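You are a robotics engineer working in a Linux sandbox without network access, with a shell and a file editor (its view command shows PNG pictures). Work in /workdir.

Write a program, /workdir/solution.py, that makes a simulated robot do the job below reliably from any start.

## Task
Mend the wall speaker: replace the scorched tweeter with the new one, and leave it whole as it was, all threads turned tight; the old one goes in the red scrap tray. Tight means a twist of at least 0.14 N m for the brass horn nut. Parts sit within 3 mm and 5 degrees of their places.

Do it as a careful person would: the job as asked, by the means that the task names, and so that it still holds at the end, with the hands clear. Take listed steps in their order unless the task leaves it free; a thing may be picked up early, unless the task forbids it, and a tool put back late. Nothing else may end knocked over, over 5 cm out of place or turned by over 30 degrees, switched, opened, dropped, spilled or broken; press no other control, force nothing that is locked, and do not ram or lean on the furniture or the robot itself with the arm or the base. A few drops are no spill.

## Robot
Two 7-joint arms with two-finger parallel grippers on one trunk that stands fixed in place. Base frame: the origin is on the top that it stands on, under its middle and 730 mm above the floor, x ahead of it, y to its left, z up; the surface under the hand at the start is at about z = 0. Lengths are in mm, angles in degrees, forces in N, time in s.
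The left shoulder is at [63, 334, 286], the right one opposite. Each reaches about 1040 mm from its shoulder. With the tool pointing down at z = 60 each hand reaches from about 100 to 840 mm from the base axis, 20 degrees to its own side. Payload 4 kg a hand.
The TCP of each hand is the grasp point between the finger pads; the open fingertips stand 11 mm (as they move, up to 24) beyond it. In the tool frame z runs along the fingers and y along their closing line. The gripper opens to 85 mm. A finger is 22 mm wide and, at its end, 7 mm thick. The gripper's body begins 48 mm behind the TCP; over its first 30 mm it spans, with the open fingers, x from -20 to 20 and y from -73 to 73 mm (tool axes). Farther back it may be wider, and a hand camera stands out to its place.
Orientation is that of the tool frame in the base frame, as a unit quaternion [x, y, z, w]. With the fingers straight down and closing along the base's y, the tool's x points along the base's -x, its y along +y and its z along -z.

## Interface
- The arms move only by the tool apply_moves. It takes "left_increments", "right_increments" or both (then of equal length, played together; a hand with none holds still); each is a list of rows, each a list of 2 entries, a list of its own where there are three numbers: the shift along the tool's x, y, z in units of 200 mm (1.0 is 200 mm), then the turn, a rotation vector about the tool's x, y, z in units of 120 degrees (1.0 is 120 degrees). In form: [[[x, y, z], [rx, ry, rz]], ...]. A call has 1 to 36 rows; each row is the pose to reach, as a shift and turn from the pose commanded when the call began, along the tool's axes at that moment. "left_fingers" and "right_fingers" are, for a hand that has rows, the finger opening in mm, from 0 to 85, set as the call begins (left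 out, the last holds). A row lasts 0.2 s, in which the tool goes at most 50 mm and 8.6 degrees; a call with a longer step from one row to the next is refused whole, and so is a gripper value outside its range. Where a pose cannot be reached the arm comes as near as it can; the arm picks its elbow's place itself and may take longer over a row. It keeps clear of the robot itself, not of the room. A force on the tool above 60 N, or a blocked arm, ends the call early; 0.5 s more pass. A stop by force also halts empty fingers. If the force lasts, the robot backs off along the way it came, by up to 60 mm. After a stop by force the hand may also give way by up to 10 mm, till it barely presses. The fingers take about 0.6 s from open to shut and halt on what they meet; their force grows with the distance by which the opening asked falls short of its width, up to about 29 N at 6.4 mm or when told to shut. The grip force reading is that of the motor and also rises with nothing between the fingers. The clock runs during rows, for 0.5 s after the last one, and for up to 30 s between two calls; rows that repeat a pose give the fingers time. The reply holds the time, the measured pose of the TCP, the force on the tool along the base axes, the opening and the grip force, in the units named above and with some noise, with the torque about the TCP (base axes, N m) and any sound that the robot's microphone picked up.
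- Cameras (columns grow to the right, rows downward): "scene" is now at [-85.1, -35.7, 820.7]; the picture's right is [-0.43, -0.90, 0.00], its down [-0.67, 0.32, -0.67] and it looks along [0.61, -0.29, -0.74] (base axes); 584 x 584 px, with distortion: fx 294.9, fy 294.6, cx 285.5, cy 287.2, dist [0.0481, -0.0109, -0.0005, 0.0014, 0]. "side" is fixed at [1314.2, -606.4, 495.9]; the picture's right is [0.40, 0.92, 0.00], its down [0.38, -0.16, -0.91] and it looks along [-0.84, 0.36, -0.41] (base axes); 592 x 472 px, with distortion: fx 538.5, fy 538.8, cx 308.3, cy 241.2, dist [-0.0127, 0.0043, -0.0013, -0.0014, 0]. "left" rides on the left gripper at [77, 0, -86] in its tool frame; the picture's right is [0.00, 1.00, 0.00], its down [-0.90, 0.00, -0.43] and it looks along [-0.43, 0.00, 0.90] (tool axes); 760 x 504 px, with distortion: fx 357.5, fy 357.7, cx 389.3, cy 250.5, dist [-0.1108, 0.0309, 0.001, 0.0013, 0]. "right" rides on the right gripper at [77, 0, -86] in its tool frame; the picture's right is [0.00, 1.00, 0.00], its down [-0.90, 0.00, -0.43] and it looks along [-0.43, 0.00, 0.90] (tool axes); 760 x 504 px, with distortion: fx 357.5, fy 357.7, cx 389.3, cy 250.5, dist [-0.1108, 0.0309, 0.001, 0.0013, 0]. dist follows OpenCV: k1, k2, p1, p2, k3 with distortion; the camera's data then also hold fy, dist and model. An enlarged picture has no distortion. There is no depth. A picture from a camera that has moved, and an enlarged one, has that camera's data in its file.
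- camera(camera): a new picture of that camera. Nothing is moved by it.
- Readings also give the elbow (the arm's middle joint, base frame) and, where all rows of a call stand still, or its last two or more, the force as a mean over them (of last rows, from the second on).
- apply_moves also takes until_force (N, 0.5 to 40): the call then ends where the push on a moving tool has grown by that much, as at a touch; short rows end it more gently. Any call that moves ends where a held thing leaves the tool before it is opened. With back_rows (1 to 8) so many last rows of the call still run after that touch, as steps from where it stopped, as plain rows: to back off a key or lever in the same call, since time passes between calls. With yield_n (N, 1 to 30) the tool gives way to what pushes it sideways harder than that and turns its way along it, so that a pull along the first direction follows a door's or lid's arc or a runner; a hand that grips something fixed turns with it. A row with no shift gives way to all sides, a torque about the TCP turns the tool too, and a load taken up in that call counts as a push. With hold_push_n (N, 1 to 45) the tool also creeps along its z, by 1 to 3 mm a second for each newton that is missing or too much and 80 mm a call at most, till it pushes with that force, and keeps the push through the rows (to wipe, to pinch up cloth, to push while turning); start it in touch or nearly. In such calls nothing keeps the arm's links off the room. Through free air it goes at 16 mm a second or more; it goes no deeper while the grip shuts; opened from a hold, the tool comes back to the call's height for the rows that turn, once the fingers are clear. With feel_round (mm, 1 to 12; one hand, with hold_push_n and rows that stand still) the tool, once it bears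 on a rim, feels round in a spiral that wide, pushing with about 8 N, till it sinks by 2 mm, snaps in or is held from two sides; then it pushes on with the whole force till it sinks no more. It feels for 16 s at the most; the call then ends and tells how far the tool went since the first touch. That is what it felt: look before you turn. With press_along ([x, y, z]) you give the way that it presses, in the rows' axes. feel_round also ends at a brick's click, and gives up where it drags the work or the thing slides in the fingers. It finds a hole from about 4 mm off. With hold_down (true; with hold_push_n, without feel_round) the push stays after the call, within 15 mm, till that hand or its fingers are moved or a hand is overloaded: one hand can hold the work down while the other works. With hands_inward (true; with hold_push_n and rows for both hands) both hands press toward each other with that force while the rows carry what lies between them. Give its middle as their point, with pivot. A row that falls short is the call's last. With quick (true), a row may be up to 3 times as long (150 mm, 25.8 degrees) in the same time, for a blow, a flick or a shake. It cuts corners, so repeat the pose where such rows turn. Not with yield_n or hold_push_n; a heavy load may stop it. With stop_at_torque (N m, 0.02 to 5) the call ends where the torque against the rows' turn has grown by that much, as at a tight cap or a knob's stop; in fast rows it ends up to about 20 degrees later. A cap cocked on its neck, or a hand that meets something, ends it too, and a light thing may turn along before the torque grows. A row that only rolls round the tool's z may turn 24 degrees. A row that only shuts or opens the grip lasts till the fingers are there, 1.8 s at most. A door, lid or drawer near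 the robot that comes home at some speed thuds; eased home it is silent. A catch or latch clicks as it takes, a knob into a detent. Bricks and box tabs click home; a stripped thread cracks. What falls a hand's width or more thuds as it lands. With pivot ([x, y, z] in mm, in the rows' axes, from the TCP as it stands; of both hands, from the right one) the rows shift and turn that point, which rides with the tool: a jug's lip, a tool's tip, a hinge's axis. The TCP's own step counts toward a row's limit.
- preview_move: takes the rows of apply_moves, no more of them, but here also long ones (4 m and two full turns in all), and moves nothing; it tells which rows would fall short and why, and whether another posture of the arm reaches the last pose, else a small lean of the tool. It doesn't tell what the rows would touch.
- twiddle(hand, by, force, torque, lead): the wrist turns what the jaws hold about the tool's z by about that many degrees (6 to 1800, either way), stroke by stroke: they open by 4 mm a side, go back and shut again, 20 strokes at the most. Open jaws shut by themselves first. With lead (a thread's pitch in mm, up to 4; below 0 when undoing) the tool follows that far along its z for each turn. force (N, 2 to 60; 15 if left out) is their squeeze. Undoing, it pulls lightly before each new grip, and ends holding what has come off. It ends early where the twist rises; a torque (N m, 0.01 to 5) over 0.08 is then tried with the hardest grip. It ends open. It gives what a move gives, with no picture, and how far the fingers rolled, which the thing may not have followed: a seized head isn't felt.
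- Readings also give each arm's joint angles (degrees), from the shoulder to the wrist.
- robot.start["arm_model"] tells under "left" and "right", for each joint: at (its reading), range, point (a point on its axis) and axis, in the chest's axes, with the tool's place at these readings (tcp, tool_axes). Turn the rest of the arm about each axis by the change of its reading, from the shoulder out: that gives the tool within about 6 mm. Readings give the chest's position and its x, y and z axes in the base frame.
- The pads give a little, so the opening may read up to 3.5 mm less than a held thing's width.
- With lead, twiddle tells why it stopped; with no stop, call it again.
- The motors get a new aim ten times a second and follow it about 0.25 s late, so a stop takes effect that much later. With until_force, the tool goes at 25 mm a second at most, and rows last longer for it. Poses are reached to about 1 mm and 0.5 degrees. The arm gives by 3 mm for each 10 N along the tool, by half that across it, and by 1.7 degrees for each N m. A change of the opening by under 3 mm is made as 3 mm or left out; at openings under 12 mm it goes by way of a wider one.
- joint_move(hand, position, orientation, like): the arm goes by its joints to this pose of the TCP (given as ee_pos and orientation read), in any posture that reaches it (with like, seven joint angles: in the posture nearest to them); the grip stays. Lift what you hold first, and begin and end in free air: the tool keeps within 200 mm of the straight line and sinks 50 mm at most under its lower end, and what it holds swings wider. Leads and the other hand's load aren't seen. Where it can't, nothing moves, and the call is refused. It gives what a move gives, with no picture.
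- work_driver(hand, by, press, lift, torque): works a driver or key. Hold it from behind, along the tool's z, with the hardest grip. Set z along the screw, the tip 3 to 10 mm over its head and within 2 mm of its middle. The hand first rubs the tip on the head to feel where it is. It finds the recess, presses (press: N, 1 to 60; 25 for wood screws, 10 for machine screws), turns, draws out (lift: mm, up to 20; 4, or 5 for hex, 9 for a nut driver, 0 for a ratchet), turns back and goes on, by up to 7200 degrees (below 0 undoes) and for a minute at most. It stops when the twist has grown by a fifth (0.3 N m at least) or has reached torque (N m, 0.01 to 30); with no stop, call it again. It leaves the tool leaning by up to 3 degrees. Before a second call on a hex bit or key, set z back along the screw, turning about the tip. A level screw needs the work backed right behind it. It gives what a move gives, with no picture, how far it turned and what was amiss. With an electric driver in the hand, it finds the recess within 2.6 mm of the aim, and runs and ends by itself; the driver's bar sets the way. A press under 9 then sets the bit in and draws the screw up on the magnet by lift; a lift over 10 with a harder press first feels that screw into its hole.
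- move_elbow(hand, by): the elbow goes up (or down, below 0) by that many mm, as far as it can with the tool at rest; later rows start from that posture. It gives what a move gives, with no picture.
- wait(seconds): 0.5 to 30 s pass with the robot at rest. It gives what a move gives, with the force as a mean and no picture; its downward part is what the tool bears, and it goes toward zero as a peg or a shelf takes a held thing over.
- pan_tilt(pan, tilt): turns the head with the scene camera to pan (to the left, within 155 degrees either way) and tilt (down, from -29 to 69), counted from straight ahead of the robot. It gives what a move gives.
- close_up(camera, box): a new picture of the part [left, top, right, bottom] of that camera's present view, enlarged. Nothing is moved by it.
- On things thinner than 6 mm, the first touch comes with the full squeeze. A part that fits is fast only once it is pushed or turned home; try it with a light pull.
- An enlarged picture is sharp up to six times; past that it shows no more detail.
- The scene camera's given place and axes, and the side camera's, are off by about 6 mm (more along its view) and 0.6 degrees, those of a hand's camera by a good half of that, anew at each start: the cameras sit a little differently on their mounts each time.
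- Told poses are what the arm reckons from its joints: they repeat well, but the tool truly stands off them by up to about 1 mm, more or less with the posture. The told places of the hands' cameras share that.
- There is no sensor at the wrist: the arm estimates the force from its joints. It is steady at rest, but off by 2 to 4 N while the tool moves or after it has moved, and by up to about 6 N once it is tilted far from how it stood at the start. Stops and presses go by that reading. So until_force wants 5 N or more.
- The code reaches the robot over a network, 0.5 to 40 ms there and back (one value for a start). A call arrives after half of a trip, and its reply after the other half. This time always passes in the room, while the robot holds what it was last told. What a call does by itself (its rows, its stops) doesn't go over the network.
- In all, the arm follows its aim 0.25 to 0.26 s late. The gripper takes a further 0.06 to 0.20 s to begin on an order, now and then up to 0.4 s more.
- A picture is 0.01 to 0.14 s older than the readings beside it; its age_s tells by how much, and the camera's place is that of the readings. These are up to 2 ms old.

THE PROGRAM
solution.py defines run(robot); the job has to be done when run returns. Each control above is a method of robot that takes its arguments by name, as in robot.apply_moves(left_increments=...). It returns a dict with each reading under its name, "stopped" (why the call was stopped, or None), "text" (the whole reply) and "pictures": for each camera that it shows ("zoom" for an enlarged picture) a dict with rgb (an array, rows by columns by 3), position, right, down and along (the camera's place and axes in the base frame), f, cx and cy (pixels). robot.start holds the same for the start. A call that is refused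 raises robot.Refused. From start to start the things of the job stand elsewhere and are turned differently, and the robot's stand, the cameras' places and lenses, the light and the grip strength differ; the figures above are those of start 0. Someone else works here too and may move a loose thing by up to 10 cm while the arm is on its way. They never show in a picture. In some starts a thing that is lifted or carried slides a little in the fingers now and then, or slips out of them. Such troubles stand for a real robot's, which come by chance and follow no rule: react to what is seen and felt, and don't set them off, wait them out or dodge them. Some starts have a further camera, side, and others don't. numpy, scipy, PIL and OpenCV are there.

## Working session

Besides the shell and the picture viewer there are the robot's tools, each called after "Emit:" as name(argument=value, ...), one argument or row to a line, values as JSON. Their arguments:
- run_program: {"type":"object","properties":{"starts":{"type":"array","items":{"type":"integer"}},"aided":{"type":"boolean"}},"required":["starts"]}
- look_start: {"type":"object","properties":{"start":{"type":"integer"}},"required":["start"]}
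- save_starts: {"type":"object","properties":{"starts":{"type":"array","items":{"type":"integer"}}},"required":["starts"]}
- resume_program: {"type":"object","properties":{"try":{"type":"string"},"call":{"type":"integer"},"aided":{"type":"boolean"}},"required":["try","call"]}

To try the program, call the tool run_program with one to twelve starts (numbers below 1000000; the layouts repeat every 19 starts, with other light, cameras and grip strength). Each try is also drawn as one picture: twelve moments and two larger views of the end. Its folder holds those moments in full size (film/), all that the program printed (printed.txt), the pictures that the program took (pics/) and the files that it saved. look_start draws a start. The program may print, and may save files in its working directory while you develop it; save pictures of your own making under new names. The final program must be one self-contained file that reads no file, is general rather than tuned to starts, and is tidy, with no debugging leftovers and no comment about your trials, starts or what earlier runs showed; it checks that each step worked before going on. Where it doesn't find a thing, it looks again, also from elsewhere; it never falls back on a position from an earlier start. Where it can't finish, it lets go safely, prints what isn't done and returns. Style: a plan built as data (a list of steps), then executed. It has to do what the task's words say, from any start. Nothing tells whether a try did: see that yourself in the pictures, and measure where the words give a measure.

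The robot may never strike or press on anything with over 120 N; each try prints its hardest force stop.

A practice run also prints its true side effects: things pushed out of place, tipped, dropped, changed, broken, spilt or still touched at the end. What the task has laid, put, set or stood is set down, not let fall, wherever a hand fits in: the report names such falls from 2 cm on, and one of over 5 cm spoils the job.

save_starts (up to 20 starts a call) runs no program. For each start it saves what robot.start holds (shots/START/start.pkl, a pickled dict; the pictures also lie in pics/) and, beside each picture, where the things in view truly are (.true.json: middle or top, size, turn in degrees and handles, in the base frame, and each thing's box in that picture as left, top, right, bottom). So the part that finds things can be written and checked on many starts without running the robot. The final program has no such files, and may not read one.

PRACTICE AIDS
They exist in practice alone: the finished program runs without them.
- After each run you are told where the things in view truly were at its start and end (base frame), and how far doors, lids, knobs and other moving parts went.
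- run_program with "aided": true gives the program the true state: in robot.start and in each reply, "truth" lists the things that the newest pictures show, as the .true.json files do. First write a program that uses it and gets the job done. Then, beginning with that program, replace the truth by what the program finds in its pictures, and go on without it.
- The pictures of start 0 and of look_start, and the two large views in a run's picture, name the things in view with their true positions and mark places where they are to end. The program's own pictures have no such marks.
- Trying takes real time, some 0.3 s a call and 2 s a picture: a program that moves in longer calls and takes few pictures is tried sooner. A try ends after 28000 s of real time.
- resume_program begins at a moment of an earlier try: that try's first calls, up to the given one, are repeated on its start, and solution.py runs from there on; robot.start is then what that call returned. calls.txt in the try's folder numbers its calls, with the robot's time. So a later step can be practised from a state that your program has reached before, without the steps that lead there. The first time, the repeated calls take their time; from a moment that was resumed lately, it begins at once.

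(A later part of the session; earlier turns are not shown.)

```bash
cd /workdir && cat src/d_job.py | head -520
```

```text
# ------------------------------------------------------------------------------------------ job

THREAD_PITCH = 1.0
THREAD_LENGTH = 6.5
TWIST = 0.25
# Room under a carried part, in case it slides in the fingers.
SLACK = 10
# Where to aim beside the measured place when a part does not go in at once.
OFFSETS = [(0, 0), (0, 0)] + [(r * math.cos(a), r * math.sin(a))
                              for r, a0 in ((1.2, 0), (2.2, np.pi / 4))
                              for a in a0 + np.pi / 2 * np.array([1, 3, 0, 2])]
# Places in the speaker's frame from which the hand camera covers the bench.
OUTLOOKS = [(x, y, 0) for y in (-70, 60) for x in (180, -50, -260)]

# `hold` is the tool's pose in the part's frame, `opening` that of the fingers as they come.
Grasp = namedtuple("Grasp", "pinch hold opening")


def fits_round(shape, grasp):
    """Whether the hand stays clear of the shape till its pads meet it."""
    hands = (hand_shape(opening).points for opening in (grasp.opening, grasp.pinch.width + 4))
    return all(Body(shape, np.eye(4)).distance(carried(grasp.hold, hand)).min() > 0.5 for hand in hands)


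class Job:
    """What is known of the bench, and the steps of the repair."""

    def __init__(self, robot, middle):
        self.middle = middle
        hands = ("right", "left") if middle[1] < 0 else ("left", "right")
        self.arm, self.idle_arm = (Arm(robot, hand) for hand in hands)
        self.speaker, self.tray, self.mat = Body(SPEAKER), Body(TRAY), None
        self.parts = {name: Body(part.shape) for name, part in PARTS.items()}
        self.fitted = set(PARTS) - {"new tweeter"}
        self.held = self.pinch = self.grip = self.grip_as_seen = self.offsets = None

    # What is where

    @property
    def yaw(self):
        """The tool's heading at the speaker: across it, the way that suits the wrist."""
        bearing = self.arm.bearing(self.speaker.pose[:3, 3])
        return bearing + wrapped(heading(self.speaker.pose[:3, 1]) - bearing, 180)

    def seat(self, name):
        return pose(carried(self.speaker.pose, PARTS[name].seat), (0, 0, self.yaw + 90))

    def over_seat(self, name, within):
        """Whether a part is in its seat or on its way in, this near to the seat's axis."""
        error = (self.parts[name].pose - self.seat(name))[:3, 3]
        return norm(error[:2]) < within and -5 < error[2] < PARTS[name].entry + within

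    def move_speaker(self, place):
        self.speaker.pose = place
        for name in self.fitted:
            self.parts[name].pose = self.seat(name)

    def bodies(self, *without):
        """All that has a known place, but for these bodies."""
        if self.held:
            self.parts[self.held].pose = self.arm.pose @ self.grip
        return [body for body in (self.speaker, self.tray, *self.parts.values())
                if body.pose is not None and body not in without]

    def backdrop(self, body):
        return self.bodies(body) + (self.mat.clutter if self.mat else [])

    def gaps(self, points, *without):
        """How far each point stays from all that stands on the bench but these bodies."""
        things = self.bodies(*without) + [self.mat] * bool(self.mat)
        return np.min([np.full(len(points), np.inf)] + [thing.distance(points) for thing in things], axis=0)

    def room_for_hand(self, tool, opening, body):
        """How clear the hand stays as it comes to a body at this pose or leaves it."""
        way = [tool @ shift(z=-back) for back in (0, 25, 50, 110)] + [shift(z=40) @ tool]
        if not all(map(self.arm.reaches, way)):
            return -np.inf
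        hand = hand_shape(opening).points
        room = self.gaps(carried(tool, hand), body).min()
        if room > 0:
            room = min(room, self.gaps(np.vstack([carried(step, hand) for step in way[1:]]), body).min())
        return room

    def room_to_close(self, tool, grasp, body):
        """Whether the shutting fingers meet nothing but this body."""
        openings = range(round(grasp.pinch.width), grasp.opening, 6)
        return all(self.gaps(carried(tool, hand_shape(opening).points), body).min() > 0 for opening in openings)

    # Moving about

    def travel(self, goal, opening=None):
        """Go up, across and down to a pose, no higher than hand and load need to stay clear.
        Wide turns and those that would swing the elbow out are made by the joints, higher up."""
        arm, load = self.arm, self.parts.get(self.held)
        points, overhang = hand_shape(max(arm.opening, opening or 0)).points, 0
        if load:
            cargo = carried(self.grip, load.shape.points)
            overhang = round(norm(cargo, axis=1).max())
            points = np.vstack([points, cargo, cargo - SLACK * arm.aim[2, :3]])

        def clear(start, end):
            count = 3 + int(norm((end - start)[:3, 3]) / 12 + norm(turn_of(inv(start) @ end)) / 8)
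            clouds = (carried(between(start, end, share), points) for share in np.linspace(0, 1, count))
            return all(cloud[:, 2].min() > MAT_LEVEL and self.gaps(cloud, load).min() > 10 for cloud in clouds)

        turn = norm(turn_of(inv(arm.aim) @ goal))
        askew = abs(arm.sway(goal) - arm.sway(arm.aim)) > 38
        by_joints = askew or (turn > 100 if load else turn > 70 or abs(arm.read("joint angles")[2]) > 35)
        for level in range(210 + overhang if by_joints else 0 if load else 120, 420, 10):
            start, end = arm.lifted(arm.aim, level), arm.lifted(goal, level)
            if clear(start, end):
                break
        stride = 20 if load else 35
        if start[2, 3] > arm.aim[2, 3]:
            arm.go(start, stride=stride, rest=1)
        if by_joints:
            arm.swing(end)
        elif end[2, 3] > goal[2, 3]:
            arm.go(end, stride=stride, rest=1)
        arm.go(goal, stride=stride, rest=2, opening=opening)

    def look_down_on(self, point, back, at=None):
        """A picture of a place from this far, with the tool as upright as the reach allows."""
        bearing = self.arm.bearing(point)
        yaw = bearing if self.speaker.pose is None else self.yaw
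        hand, load = hand_shape(85).points, self.parts.get(self.held)
        for more, tilt in product((0, 60, 120), (0, *range(5, 61, 5), -15, -30)):
            view = aimed(point, bearing if tilt else yaw, tilt, back + more)
            if self.arm.reaches(view) and self.gaps(carried(view, hand), load).min() > 20:
                self.travel(view, None if load else 85)
                break
        return self.arm.look(at)

    def look_from_both_sides(self, point, back, at=None):
        aside = 70 * spin(z=self.yaw)[:3, 1]
        return [self.look_down_on(point + side * aside, back, at) for side in SIDES]

    # Seeing things

    def see_speaker(self, shot):
        """Measure the speaker anew; tells how far it was from where it was thought to be."""
        before = self.speaker.pose
        found = fit([shot], self.speaker, self.bodies(self.speaker), ON_MAT)
        if not sure(found, SPEAKER) or found.support < 0.75:
            found = self.find_speaker(shot)
            if not found:
                raise Trouble("the speaker is not in sight")
            found = fit([shot], Body(SPEAKER, shift(z=MAT_LEVEL - found.pose[2, 3]) @ found.pose),
                        [], ON_MAT)
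        self.move_speaker(found.pose)
        return norm((found.pose - before)[:3, 3])

    def find_speaker(self, shot):
        fits = []
        for guess in candidates(shot, SPEAKER, MAT_LEVEL, []):
            stack = [Body(PARTS[name].shape, guess @ shift(*PARTS[name].seat)) for name in self.fitted]
            fits.append(fit([shot], Body(SPEAKER, guess), stack, (30, 30, 15, 0, 0, 15)))
        return best_of(found for found in fits if sure(found, SPEAKER) and found.support > 0.8)

    def see_again(self, body, shot):
        """Measure a loose body anew, and tell how far it has moved. If it is gone from its place,
        look for it standing elsewhere in the picture, and failing that forget its place."""
        before = body.middle
        found = fit([shot], body, self.bodies(body), ON_MAT)
        if sure(found, body.shape):
            body.pose = found.pose
            return norm(body.middle - before)
        if not body.upright and oddness(shot, body.shape, self.backdrop(body))(body.points).mean() > 0.3:
            return 0
        body.lose()
        self.find_standing(body, [shot])
        return np.inf

    def find_standing(self, body, shots):
        """Look for a body upright on the mat, in one picture after another."""
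        others = self.bodies(body)
        for shot in shots:
            fits = [fit([shot], Body(body.shape, guess), others, ON_MAT)
                    for guess in candidates(shot, body.shape, MAT_LEVEL, others)]
            found = best_of(found for found in fits if sure(found, body.shape))
            if found:
                body.pose = found.pose
                return True
        return False

    def look_about_for(self, body, name):
        views = (self.look_down_on(place, 320) for place in carried(self.speaker.pose, OUTLOOKS))
        if not self.find_standing(body, views):
            raise Trouble(f"the {name} is not to be seen")

    def search(self, name):
        """Find a part that may lie anywhere and any way up, beginning where it last was."""
        body = self.parts[name]
        shape, others = body.shape, self.backdrop(body)
        twins = [other for other in others if np.array_equal(other.shape.half, shape.half)]

        def possible(found):
            """Whether it rests on something, and is not a like part whose place is known."""
            if any(norm(carried(found.pose, shape.middle) - twin.middle) < shape.half.min() for twin in twins):
                return False
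            points = carried(found.pose, shape.points)
            above = points[:, 2] - MAT_LEVEL * (self.mat.inside(points) > 0)
            sunk = (above < -4) & (abs(self.mat.inside(points)) > 10)
            return not sunk.any() and min(above.min(), self.gaps(points, body).min()) < 12

        def likeliest(fits):
            return best_of(found for found in fits if found.support > 0.35 and possible(found))

        def leads(shots, place):
            """What may be the part: the clear sightings first, then the doubtful ones."""
            seated = [fit(shots, Body(shape, self.seat(name) @ shift(z=height)), others, ANY_WAY)
                      for height in (0, PARTS[name].entry)]
            doubtful = []
            for fits in chain([seated], sightings(shots, shape, others, self.mat.open_ground(place, 260))):
                found = likeliest(fits)
                if found and sure(found, shape):
                    yield found
                elif found and fits is not seated:
                    doubtful.append(found)
            yield from sorted(doubtful, key=lambda found: -found.seen * found.support)

        for place in (body.last * (1, 1, 0), *carried(self.speaker.pose, OUTLOOKS)):
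            for lead in leads(self.look_from_both_sides(place, 250), place):
                glimpse = Body(shape, lead.pose)
                close = self.look_from_both_sides(glimpse.middle, 110 + shape.radius, glimpse.points)
                ground = self.mat.open_ground(glimpse.middle, shape.radius + 20)
                found = likeliest([*next(sightings(close, shape, others, ground), []),
                                   fit(close, glimpse, others, ANY_WAY)])
                if found and sure(found, shape):
                    return self.settle_at(name, found.pose, close)
        raise Trouble(f"the {name} is not to be seen")

    def settle_at(self, name, place, shots):
        """Note where a part was found; exactly so if that is its seat or upright on the mat."""
        body = self.parts[name]
        body.pose = place @ RING.rests[3] if body.shape is RING and place[2, 2] < 0 else place
        if body.is_at(self.seat(name), 2.5, 4):
            self.fitted.add(name)
            body.pose = self.seat(name)
        elif body.upright and abs(body.pose[2, 3] - MAT_LEVEL) < 3:
            body.pose = pose((*body.middle[:2], MAT_LEVEL), (0, 0, heading(body.pose[:3, 0])))
            body.pose = fit(shots, body, self.backdrop(body), ON_MAT).pose

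    def fit_in_fingers(self, shot, grip):
        """The held part's pose in the tool frame, or None; it may have slid and swung."""
        body = self.parts[self.held]
        others, pivot, fits = self.backdrop(body), shift(z=10), []
        for swing, slide in product((0, 12, -12, 30, -30), (0, 7, 14)):
            guess = Body(body.shape, shift(z=-slide) @ shot.tool @ pivot @ spin(y=swing) @ inv(pivot) @ grip)
            found = fit([shot], guess, others, IN_FINGERS, (14, 9, 5, 3, 2, 2), shot.tool)
            if sure(found, body.shape) and guess.is_at(found.pose, 12, 15):
                fits.append(found)
                if found.support > 0.8 or swing == slide == 0 and guess.is_at(found.pose, 1, 4):
                    break
        return inv(shot.tool) @ best_of(fits).pose if fits else None

    def offsets_in_fingers(self, shot):
        body = self.parts[self.held]
        return edge_offsets(shot, Body(body.shape, shot.tool @ self.grip_as_seen), self.backdrop(body))

    def check_grip(self):
        """See whether the held part has slid in the fingers, and allow for it. False if it has,
        and cannot be made out."""
        shot = self.arm.look(carried(self.arm.pose @ self.grip, self.parts[self.held].shape.points))
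        unmoved = abs(self.offsets_in_fingers(shot) - self.offsets) < 0.7
        if unmoved.sum() <= 0.3 * np.isfinite(self.offsets).sum():
            seen = self.fit_in_fingers(shot, self.grip_as_seen)
            if seen is None:
                return False
            self.grip, self.grip_as_seen = self.grip @ inv(self.grip_as_seen) @ seen, seen
            self.offsets = self.offsets_in_fingers(shot)
        return True

    # Taking and putting

    def plain_grasp(self, body):
        """The upright tool round a standing body, as near its heading at the speaker as may be."""
        turn = wrapped(heading(body.pose[:3, 0]) - 90 - self.yaw, 180) if body.shape.period else 0
        return aimed(carried(body.pose, (0, 0, body.shape.grip)), self.yaw + turn)

    def ways_to_grasp(self, body, liked):
        """The ways to take a loose body, cheapest first: the cost, the body's pose among its like
        ones, and the grasp. Cheap ones let the body be put down upright, or at least on its side
        (scrap any way up), with the tool little tilted and near the heading `liked`."""
        shape, level = body.shape, body.points[:, 2].min() + 1.5
        tolls = (0, 0, 0, 0) if shape is PARTS["old tweeter"].shape else (0, 25, 25, 50)
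        start = 0
        if not shape.period:
            axis = body.pose[:3, 2]
            across = np.cross(axis, UP) if abs(axis[2]) < 0.97 else spin(z=liked)[:3, 1]
            start = heading(across @ body.pose[:3, :3])
        poses = [body.pose @ spin(z=start + turn) for turn in range(0, 360, shape.period or 15)]
        ways = []
        for pinch, tilt in product(shape.pinches, range(-180, 180, 5)):
            for hold in (holding(pinch, yaw, tilt) for yaw in pinch.yaws):
                puts = [toll + 0.12 * angle_between(-(rest @ hold)[:3, 2], UP)
                        for toll, rest in zip(tolls, shape.rests) if handy(rest @ hold)]
                for place, aside in product(poses if puts else (), (0, 6, -6, 9, -9)):
                    if handy(place @ hold):
                        tool = raised(place @ hold @ shift(x=aside), pinch.width, level)
                        cost = (min(puts) + 0.1 * angle_between(-tool[:3, 2], UP) + 10 * abs(tool[2, 1])
                                + 0.03 * abs(wrapped(heading(tool[:3, 0]) - liked))
                                + 6 * (pinch is not shape.pinches[0]) + abs(aside))
                        ways += [(cost + 0.2 * (24 - spare), place,
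                                  Grasp(pinch, inv(place) @ tool, round(pinch.width + spare)))
                                 for spare in (24, 12, 7)]
        return sorted(ways, key=lambda way: way[0])

    def best_grasp(self, name):
        """The grasp with the most room for its cost."""
        body = self.parts[name]
        shape = body.shape
        if name in self.fitted:
            return Grasp(shape.pinches[0], holding(shape.pinches[0], -90, 0), round(shape.width + 15))
        best, most = None, -np.inf
        for cost, place, grasp in self.ways_to_grasp(body, self.yaw):
            if 14 - cost < most:
                break
            tool = place @ grasp.hold
            room = min(14, self.room_for_hand(tool, grasp.opening, body))
            if (room > 0.5 and room - cost > most and fits_round(body.shape, grasp)
                    and self.room_to_close(tool, grasp, body)):
                best, most = (place, grasp), room - cost
        if best is None:
            raise Trouble(f"the hand cannot get at the {name}")
        body.pose = best[0]
        return best[1]

    def approach(self, name):
        """Bring the open fingers round a part, looking on the way. Returns the grasp, or None if
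        the part has moved."""
        arm, body = self.arm, self.parts[name]

        def moved():
            return self.see_speaker(arm.look()) if name in self.fitted else self.see_again(body, arm.look())

        def tool(back):
            return body.pose @ grasp.hold @ shift(z=-back)

        if body.pose is None:
            self.search(name)
        grasp = self.best_grasp(name)
        self.travel(tool(100), grasp.opening)
        if moved() > 12:
            return None
        arm.go(tool(32), rest=2)
        if moved() <= 3:
            arm.centre(tool(30))
            if not arm.feel_to(tool(0), 6) and moved() <= 2:
                return grasp
        arm.go(arm.aim @ shift(z=-40), stride=10)
        return None

    def close_on(self, name, pinch):
        """Shut the fingers on a part that still rests, and measure how it sits in them."""
        arm, body = self.arm, self.parts[name]
        arm.fingers(0)
        if abs(arm.read("opening") - pinch.width + 1) > 4:
            raise Trouble(f"the fingers have missed the {name}")
        arm.load = arm.read("opening")
        grip = inv(arm.pose) @ body.pose
        self.held, self.pinch, self.grip = name, pinch, shift(y=-(grip @ pinch.frame)[1, 3]) @ grip
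        self.fitted.discard(name)
        others = self.backdrop(body)
        shot = arm.look(body.points)
        found = fit([shot], body, others, (3, 3, 0, 0, 0, 1), (8, 5, 3, 2, 2))
        if sure(found, body.shape):
            self.grip = inv(shot.tool) @ found.pose
        seen = self.fit_in_fingers(shot, self.grip)
        agrees = seen is not None and Body(body.shape, seen).is_at(self.grip, 5, 8)
        self.grip_as_seen = seen if agrees else self.grip
        self.offsets = self.offsets_in_fingers(shot)

    def take(self, name):
        if self.held == name:
            return
        arm, body = self.arm, self.parts[name]
        grasp = next(filter(None, (self.approach(name) for _ in range(4))), None)
        if grasp is None:
            raise Trouble(f"the hand does not get round the {name}")
        lift = PARTS[name].entry + 8 if self.over_seat(name, 30) else 12
        threaded = body.shape is NUT and body.upright and self.over_seat(name, 3)
        if threaded:
            self.unscrew(name)
            body.pose = pose(arm.pose[:3, 3] - NUT.grip * UP, (0, 0, heading(arm.pose[:3, 0]) + 90))
        self.close_on(name, grasp.pinch)
        if arm.feel_to(shift(z=lift) @ arm.aim, 25):
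            raise Trouble(f"the {name} does not come away")
        if threaded:
            arm.go(aimed(arm.aim[:3, 3], self.yaw))

    def unscrew(self, name):
        for _ in range(8):
            if "come off" in (self.arm.twiddle(-740, -THREAD_PITCH) or "") or self.pulls_off(name):
                return
        raise Trouble(f"the {name} does not come off")

    def pulls_off(self, name):
        """Undo a nut a little more and pull on it, if it has risen to the end of its thread."""
        arm = self.arm
        start = aimed(arm.pose[:3, 3], self.yaw)
        if start[2, 3] < self.seat(name)[2, 3] + NUT.grip + THREAD_LENGTH / 3:
            return False
        arm.go(start, rest=2)
        arm.fingers(0)
        arm.go(shift(z=0.5) @ start @ spin(z=-50))
        if not arm.feel_to(shift(z=7) @ arm.aim, 8):
            return True
        arm.fingers(NUT.width + 10)
        arm.go(start, rest=2)
        return False

    def free_spot(self, name):
        """A pose on the mat for the held part, as near to upright as the grip allows; if it will
        not stand yet, one from which it is well turned further. Where the hand has no room to
        tilt all the way, the part is set on its edge a little short of its rest."""
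        body = self.parts[name]
        for rest, short in product(body.shape.rests, (0, 12)):
            poised = body.shape.grounded(rest @ inv(self.grip) @ spin(y=-short) @ self.grip)
            tool = poised @ inv(self.grip)
            if not handy(tool) or lowest_tip(tool, self.pinch.width) < -4 or short and tool[2, 0] < 0.4:
                continue
            sequels = [next((place @ grasp.hold, grasp.opening)
                            for _, place, grasp in self.ways_to_grasp(Body(body.shape, rest), yaw)
                            if fits_round(body.shape, grasp))
                       for yaw in heading(tool[:3, 0]) + np.array([45, 225])]
            for wanted, gently in ((sequels, True), (sequels, False), ([], False)):
                spot = self.spot_for(body, rest, poised, wanted, gently)
                if spot is not None:
                    return spot
        raise Trouble(f"there is no room for the {name}")

    def spot_for(self, body, rest, poised, sequels, gently):
        """Where to put the held body in this rest: a big one far out and a small one close by,
        well inside the mat, with room for the hand now and when it comes again, and out of the
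        hand's way to the other parts. `gently` rules out wide turns and leaning to the side."""
        shape, upright = body.shape, rest is body.shape.rests[0]
        column, now = shape.column(rest), poised @ inv(self.grip)
        hands = [Body(hand_shape(round(other.shape.width + 14)), self.plain_grasp(other))
                 for other in self.bodies(body, self.speaker, self.tray)]

        def rooms(base):
            space = carried(base, column)
            yield self.mat.inside(space).min()
            yield self.gaps(space, body).min()
            yield min(hand.distance(carried(base @ rest, shape.points)).min() for hand in hands)
            if upright and sequels:
                yield self.room_for_hand(self.plain_grasp(Body(shape, base)), round(shape.width + 14), body)
            yield self.room_for_hand(base @ now, round(self.pinch.width + 14), body)
            if sequels and not upright:
                yield max(self.room_for_hand(base @ tool, opening, body) for tool, opening in sequels)

        usual = upright and shape.period and self.pinch is shape.pinches[0] and self.lean() < 20
        turns = [turn for turn in ((0,) if usual else sorted(range(-180, 180, 30), key=abs))
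                 if not gently or norm(turn_of(inv(self.arm.pose) @ spin(z=self.yaw + 90 + turn) @ now)) < 95]
        places = level_grid(self.speaker.pose[:3, 3], 400, 7 if upright else 20, MAT_LEVEL).reshape(-1, 3)
        places = places[norm((places - self.arm.shoulder)[:, :2], axis=1) < self.arm.reach]
        places = places[self.mat.inside(places) > (40 if upright else 60)]
        places = places[self.gaps(places, body) > min(shape.width / 2 + 10, 29)]
        places = places[np.argsort(norm(places - body.pose[:3, 3], axis=1))]
        places, enough = (places[::-1], 8) if shape.radius > 50 else (places, 14)
        best, most = None, 2
        for place in places:
            for turn in turns:
                base, room, passed = pose(place, (0, 0, self.yaw + 90 + turn)), enough, 0
                if gently and abs(self.arm.sway(base @ now)) > 20:
                    continue
                for passed, gap in enumerate(rooms(base)):
                    room = min(room, gap)
                    if room <= most:
                        break
                else:
                    best, most = base @ poised, room
                if most == enough:
                    return best
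                if upright and not shape.period and passed < 4:
                    break
        return best

    def let_go(self):
        """Open the fingers if they press on something, and draw the hand back."""
        arm = self.arm
        self.bodies()
        self.held, arm.load = None, 0
        if arm.read("gripper_force") > 3:
            arm.fingers(arm.opening + 14)
        arm.go(arm.aim @ shift(z=-30), stride=8)
        arm.go(arm.aim @ shift(z=-45), rest=2)

    def put(self, spot):
        """Set the held part down at a pose, and look how it has come to lie."""
        arm, name = self.arm, self.held
        body = self.parts[name]
        self.travel(shift(z=SLACK + 12) @ spot @ inv(self.grip))
        if self.check_grip():
            arm.go(shift(z=SLACK + 5) @ spot @ inv(self.grip), stride=10)
        if not arm.feel_to(shift(z=-15) @ spot @ inv(self.grip)):
            raise Trouble(f"the {name} meets nothing to rest on")
        self.let_go()
        body.pose = spot
        if not body.upright or self.see_again(body, arm.look()) > 15:
            body.lose()
            self.search(name)

    def insert(self, name, depth_left):
        """Lower the held part into its seat, till it is at most this far above it."""
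        arm, entry = self.arm, PARTS[name].entry

        def tool(height, offset):
            return self.seat(name) @ shift(*offset, height) @ inv(self.grip)

        def gap():
            return (arm.pose @ self.grip - self.seat(name))[2, 3]

        self.travel(tool(entry + SLACK + 12, (0, 0)))
        for offset in OFFSETS:
            self.see_speaker(arm.look())
            if not self.check_grip() or self.lean() > 12:
                raise Trouble(f"the {name} has turned in the fingers")
            arm.centre(tool(entry + 5, offset))
```

```bash
cd /workdir && sed -n 520,800p src/d_job.py; cat src/c_arm.py
```

```text
            arm.centre(tool(entry + 5, offset))
            arm.feel_to(tool(-4, offset))
            if gap() > depth_left + 3:
                self.check_grip()
            if gap() < depth_left + 3:
                return
            arm.go(shift(z=entry + 8 - gap()) @ arm.aim, stride=5, rest=2)
        raise Trouble(f"the {name} does not go in")

    def lean(self):
        """How far the held part is from upright when the tool is."""
        return angle_between(self.grip[:3, 2], -UP)

    def check_seated(self, name):
        """Look whether a part sits in its seat; if in doubt, look from both sides."""
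        body = self.parts[name]
        self.fitted.add(name)
        shot = self.arm.look()
        self.see_speaker(shot)
        found = fit([shot], body, self.bodies(body), (3, 0.3, 10, 10, 10, 5), axes=body.pose)
        if not sure(found, body.shape) or not body.is_at(found.pose, 2.5, 5):
            self.forget(name)
            self.search(name)
            if name not in self.fitted:
                raise Trouble(f"the {name} does not sit right")

    def forget(self, name):
        self.fitted.discard(name)
        self.parts[name].lose()

    # The steps

    def clear_the_way(self):
        """Raise the working hand, gently at first, and put the idle one off to its own side."""
        arm, idle = self.arm, self.idle_arm
        arm.move(shift(z=45) @ arm.aim, stride=4, yield_n=3)
        arm.move(shift(z=max(0, 410 - arm.pose[2, 3])) @ arm.pose)
        aside = idle.shoulder * (1, 0.7, 1) + (370, 0, 80)
        idle.move(frame(aside, idle.aim[:3, :3]), until_force=15)

    def survey(self):
        """Find the speaker, learn from it how the camera sits, and chart what stands about."""
        arm = self.arm
        for body in self.bodies():
            body.lose()
        outward = pose(self.middle, (0, 0, arm.bearing(self.middle)))
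        for x, y in ((100, 0), (220, 0), (100, 170), (100, -170), (-80, 0)):
            first = self.look_down_on(carried(outward, (x, y, 0)), 380)
            found = self.find_speaker(first)
            if found:
                break
        else:
            raise Trouble("the speaker is not to be seen")
        self.move_speaker(shift(z=MAT_LEVEL - found.pose[2, 3]) @ found.pose)
        corners = carried(found.pose, [(x, y, 60) for x in (-183, -55, 47) for y in (-72, 72)])
        pixels = first.pixels(corners)
        columns, rows = pixels[first.shows(pixels)].round().astype(int).T
        arm.balance = first.balance * balance_for(first.rgb[rows, columns])

        shots = []
        for x, back, turn in ((-20, 280, 0), (20, 200, 65), (-50, 200, -90), (0, 200, -180), (-20, 200, 0)):
            sense = math.copysign(1, wrapped(self.yaw - arm.bearing(found.pose[:3, 3])))
            self.travel(aimed(carried(self.speaker.pose, (x, 0, 0)), self.yaw + sense * turn, 0, back))
            shots.append(arm.look())
        found = fit(shots, self.speaker, self.bodies(self.speaker), ON_MAT, (20, 14, 8, 5, 3, 2, 2),
                    mount_freedom=(10, 10, 10, 2, 2, 2))
        if found.support < 0.85:
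            raise Trouble("the views of the speaker do not agree")
        arm.mount = first.mount = found.mount
        self.move_speaker(found.pose)

        for body, name in ((self.tray, "scrap tray"), (self.parts["new tweeter"], "new tweeter")):
            if not self.find_standing(body, [*shots, first]):
                self.look_about_for(body, name)
        self.mat = Mat([*shots, first], found.pose[:3, 3], self.bodies())

    def bring_near(self, name):
        """Stand a part where the upright hand can take it, unless it is there already."""
        if self.parts[name].pose is None or angle_between(-self.best_grasp(name).hold[:3, 2], UP) > 1:
            self.stand_up(name)

    def lay_aside(self, name):
        self.take(name)
        self.put(self.free_spot(name))

    def stand_up(self, name):
        """Stand a part on a free spot; one that has fallen over takes several moves."""
        for _ in range(5):
            self.lay_aside(name)
            if self.parts[name].upright:
                return
        raise Trouble(f"the {name} does not come to stand")

    def take_upright(self, name):
        self.take(name)
        off_centre = abs((self.grip @ self.pinch.frame)[0, 3])
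        if self.lean() > 8 or off_centre > 4 or self.pinch is not self.parts[name].shape.pinches[0]:
            self.stand_up(name)
            self.take(name)

    def in_tray(self, name):
        body = self.parts[name]
        if body.pose is None or self.tray.pose is None:
            return False
        local = carried(inv(self.tray.pose), body.points)
        return (abs(local[:, :2]) < TRAY.half[:2]).all() and local[:, 2].min() < TRAY_FLOOR + 4

    def scrap(self, name):
        """Lay a part in the middle of the tray, whichever way up keeps the hand most upright."""
        def spot():
            rest = min(self.parts[name].shape.rests, key=lambda rest: (rest @ inv(self.grip))[2, 2])
            turn = self.yaw - heading((rest @ inv(self.grip))[:3, 0])
            return pose(carried(self.tray.pose, (0, 0, TRAY_FLOOR)), (0, 0, turn)) @ rest

        try:
            self.take(name)
        except Trouble:
            if self.held or not self.in_tray(name):
                raise
            return
        for _ in range(4):
            if self.tray.pose is None:
                self.look_about_for(self.tray, "scrap tray")
            self.travel(shift(z=130) @ spot() @ inv(self.grip))
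            if self.see_again(self.tray, self.arm.look()) < 4:
                self.put(spot())
                break
        if self.held or not self.in_tray(name):
            raise Trouble(f"the {name} is not in the scrap tray")

    def fit_part(self, name):
        self.take_upright(name)
        self.insert(name, 0)
        if name != "guard":
            self.arm.press(7)
        elif not any("snap" in self.arm.press(depth) for depth in (13, 17, 21, 25)):
            raise Trouble("the guard does not snap home")
        self.let_go()
        self.check_seated(name)

    def screw_on(self, name):
        arm = self.arm
        self.take_upright(name)
        self.insert(name, THREAD_LENGTH)
        self.held, arm.load = None, 0
        self.fitted.add(name)
        for _ in range(8):
            stopped = arm.twiddle(720, THREAD_PITCH, torque=TWIST) or ""
            if "torque asked for" in stopped and abs(arm.reply["fingers rolled"]) < 30:
                break
            height = max(arm.pose[2, 3] - self.seat(name)[2, 3] - 1.5, NUT.grip)
            arm.go(aimed(carried(self.seat(name), (0, 0, height)), heading(arm.pose[:3, 0])), rest=2)
        else:
            raise Trouble(f"the {name} does not get tight")
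        arm.go(arm.aim @ shift(z=-30), stride=8)
        self.travel(aimed(self.seat(name)[:3, 3], self.yaw, 0, NUT.grip + 45))
        self.check_seated(name)

    def withdraw(self):
        self.travel(aimed(self.speaker.pose[:3, 3], self.yaw, 0, 280), 85)

    # When a step has gone wrong

    def still_holds(self):
        self.arm.load = 0
        self.arm.call("wait", seconds=1)
        self.bodies()
        return self.held and self.arm.opening > 4

    def recover(self, name=None):
        """Empty the hand, so that a step can begin again, and take nothing about its part for
        granted."""
        if self.still_holds() and not self.over_seat(self.held, 4):
            self.arm.load = self.arm.opening
            self.put(self.free_spot(self.held))
        elif name:
            self.let_go()
            self.forget(name)
            self.see_speaker(self.look_down_on(self.speaker.pose[:3, 3], 280))

    def give_up(self):
        """Set down what the hand holds, right where it is, and take the hand away."""
        if self.still_holds():
            self.arm.feel_to(shift(z=-self.arm.aim[2, 3]) @ self.arm.aim)
        self.let_go()
        self.arm.move(shift(z=max(0, 280 - self.arm.aim[2, 3])) @ self.arm.aim)


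PLAN = [
    (Job.clear_the_way,),
    (Job.survey,),
    (Job.bring_near, "new tweeter"),
    (Job.lay_aside, "guard"),
    (Job.lay_aside, "first nut"),
    (Job.lay_aside, "second nut"),
    (Job.lay_aside, "horn plate"),
    (Job.lay_aside, "spacer ring"),
    (Job.scrap, "old tweeter"),
    (Job.fit_part, "new tweeter"),
    (Job.fit_part, "spacer ring"),
    (Job.fit_part, "horn plate"),
    (Job.screw_on, "first nut"),
    (Job.screw_on, "second nut"),
    (Job.fit_part, "guard"),
    (Job.withdraw,),
]
ATTEMPTS = 5


def describe(step):
    return " ".join([step[0].__name__.replace("_", " "), *step[1:]])


def carry_out(job, step, robot):
    """Try a step till it has worked; tells whether it has."""
    action, *names = step
    for attempt in range(ATTEMPTS):
        try:
            if attempt:
                job.recover(*names)
            action(job, *names)
            return True
        except (Trouble, robot.Refused) as trouble:
            print(f"{describe(step)}: {trouble}")
    return False


def run(robot):
    middle = find_mat(robot)
    if middle is None:
        print("Not done: the work mat is not to be seen")
        return
    job = Job(robot, middle)
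    for index, step in enumerate(PLAN):
        if not carry_out(job, step, robot):
            print("Not done:", "; ".join(map(describe, PLAN[index:])))
            with suppress(Trouble, robot.Refused):
                job.give_up()
            return
    print("The speaker is mended.")
# ------------------------------------------------------------------------------------------ arm

class Arm:
    """One arm: its moves, its readings and its camera."""

    def __init__(self, robot, hand):
        self.robot, self.hand, self.reply = robot, hand, robot.start
        model = robot.start["arm_model"][hand]
        joints = np.array([*model["point"], model["tcp"]])
        self.shoulder = np.array(robot.start["chest position"]) + (*joints[0, :2], joints[1, 2])
        self.links = norm(np.diff(joints[1::2], axis=0), axis=1)
        self.reach = self.links[:2].sum() - 22
        self.senses = np.resize([np.sign(model["axis"][0][2]), 1], 7)
        self.bias = np.zeros(3)
        self.aim = self.pose
        self.load = 0
        self.mount, self.balance = NOMINAL_MOUNT, None
        self.whole_view = None

    def read(self, what):
        return self.reply[f"{self.hand}_{what}"]

    @property
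    def pose(self):
        axes = Rotation.from_quat(self.read("orientation")).as_matrix()
        return frame(np.array(self.read("ee_pos")) + self.bias, axes)

    @property
    def opening(self):
        return round(self.read("opening"))

    def bearing(self, point):
        return heading(point - self.shoulder)

    def wrist(self, tool):
        return carried(tool, (0, 0, -self.links[2])) - self.shoulder

    def reaches(self, tool):
        return 300 < norm(self.wrist(tool)) < self.reach and (abs(self.posture(tool)[4:]) < (120, 110, 165)).all()

    def lifted(self, tool, level):
        """A pose raised to this level at least, and drawn in if that takes it out of reach."""
        high = shift(z=max(0, level - tool[2, 3])) @ tool
        wrist = self.wrist(high)
        return shift(*min(0, self.reach - norm(wrist)) * unit(wrist * (1, 1, 0))) @ high

    def sway(self, tool):
        """How far the tool leans to the side of the arm."""
        return 90 - angle_between(tool[:3, 2], np.cross(UP, unit(self.wrist(tool) * (1, 1, 0))))

    def posture(self, tool):
        """Joint angles for this pose with the elbow straight up."""
        upper, lower, _ = self.links
        wrist = self.wrist(tool)
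        span = min(norm(wrist), upper + lower - 1)
        lift = math.acos((upper ** 2 + span ** 2 - lower ** 2) / (2 * upper * span))
        shoulder = 90 - math.degrees(math.asin(wrist[2] / norm(wrist)) + lift)
        elbow = math.degrees(math.acos((span ** 2 - upper ** 2 - lower ** 2) / (2 * upper * lower)))
        hand = (spin(z=heading(wrist)) @ spin(y=shoulder + elbow)).T @ tool
        return self.senses * (heading(wrist), shoulder, 0, elbow,
                              -heading(hand[:3, 2]), angle_between(hand[:3, 2], UP), heading(hand[2]))

    def call(self, control, goal=None, **arguments):
        """Run a control of the robot, keep track of the commanded pose, and notice a lost load."""
        self.reply = getattr(self.robot, control)(**arguments)
        short = goal is None or self.reply["stopped"] or norm((goal - self.pose)[:3, 3]) > 4
        self.aim = self.pose if short else goal
        if self.load and (self.read("opening") < self.load - 6 or "left the tool" in (self.reply["stopped"] or "")):
            raise Trouble("the part has slipped from the fingers")
        return self.reply["stopped"]

    def move(self, goal, stride=30, rest=0, opening=None, **options):
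        """Go straight to a pose, `stride` in a row. Returns why it stopped short, if it did."""
        start, step = self.aim, inv(self.aim) @ goal
        count = max(1, math.ceil(norm(step[:3, 3]) / stride), math.ceil(norm(turn_of(step)) / 7))
        if opening is not None:
            options[f"{self.hand}_fingers"] = float(min(opening, 85))
        return self.follow([between(start, goal, min(k / count, 1))
                            for k in range(1, count + rest + 1)], **options)

    def follow(self, path, **options):
        for first in range(0, len(path), 36):
            leg = path[first:first + 36]
            steps = [inv(self.aim) @ row for row in leg]
            options[f"{self.hand}_increments"] = [
                [(row[:3, 3] / 200).tolist(), (turn_of(row) / 120).tolist()] for row in steps]
            if self.call("apply_moves", leg[-1], **options):
                return self.reply["stopped"]
        return None

    def go(self, goal, **options):
        """A move through free air, which has to arrive."""
        stopped = self.move(goal, **options)
        if stopped or norm(self.pose[:3, 3] - goal[:3, 3]) > 6:
            self.aim = self.pose
            raise Trouble(f"the hand did not arrive: {stopped or 'out of reach'}")

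    def swing(self, goal):
        """Go to a pose by the joints, into the posture with the elbow up."""
        self.call("joint_move", goal, hand=self.hand, position=(goal[:3, 3] - self.bias).tolist(),
                  orientation=Rotation.from_matrix(goal[:3, :3]).as_quat().tolist(),
                  like=self.posture(goal).tolist())

    def centre(self, goal):
        """Go to a pose, and take out what is left of the sideways error."""
        self.go(goal, stride=10, rest=2)
        for _ in range(3):
            error = (goal - self.pose)[:2, 3]
            if norm(error) < 0.7:
                break
            self.go(shift(*(error - 0.3 * unit(error))) @ self.aim, rest=2)
        self.aim[:2, 3] = goal[:2, 3]

    def feel_to(self, goal, force=5):
        """Go slowly until the hand touches. Tells whether it did; a stop counts as a touch only
        if the hand gets no farther when it tries again."""
        reached = None
        while self.move(goal, stride=2.5, until_force=force):
            left = norm(goal[:3, 3] - self.pose[:3, 3])
            if reached is not None and left > reached - 1.2:
                return True
            reached = left
        return False

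    def press(self, depth):
        """Aim this far below what the hand rests on, and come back: some 1.5 N for each mm."""
        self.follow([shift(z=-depth * share) @ self.aim for share in (0.3, 0.6, 0.8, 1, 1, 1, 0.5, 0, 0)])
        return self.reply["text"]

    def fingers(self, opening):
        self.load = 0
        self.move(self.aim, opening=opening, rest=1)

    def twiddle(self, by, lead, **options):
        return self.call("twiddle", hand=self.hand, by=by, lead=lead, force=20, **options)

    def look(self, at=None):
        """A picture of the hand camera, enlarged about some points if they are small in it."""
        picture = None
        if at is not None:
            pixels = self.whole_view.pixels(carried(self.whole_view.tool @ inv(self.pose), at))
            size = np.array(self.whole_view.rgb.shape[1::-1])
            share = max(0.3, ((np.ptp(pixels, axis=0) + 70) / size).max())
            if share < 0.7:
                corner = np.clip(pixels.min(0) + np.ptp(pixels, axis=0) / 2 - share * size / 2,
                                 0, size - share * size)
                box = [int(side) for side in (*corner, *(corner + share * size))]
                picture = self.robot.close_up(camera=self.hand, box=box)["pictures"]["zoom"]
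        whole = picture is None
        if whole:
            picture = self.robot.camera(camera=self.hand)["pictures"][self.hand]
        shot = Shot(picture, self.mount, self.balance, self.opening)
        if whole:
            self.whole_view = shot
        self.bias += 0.3 * (shot.tool - self.pose)[:3, 3]
        return shot
```

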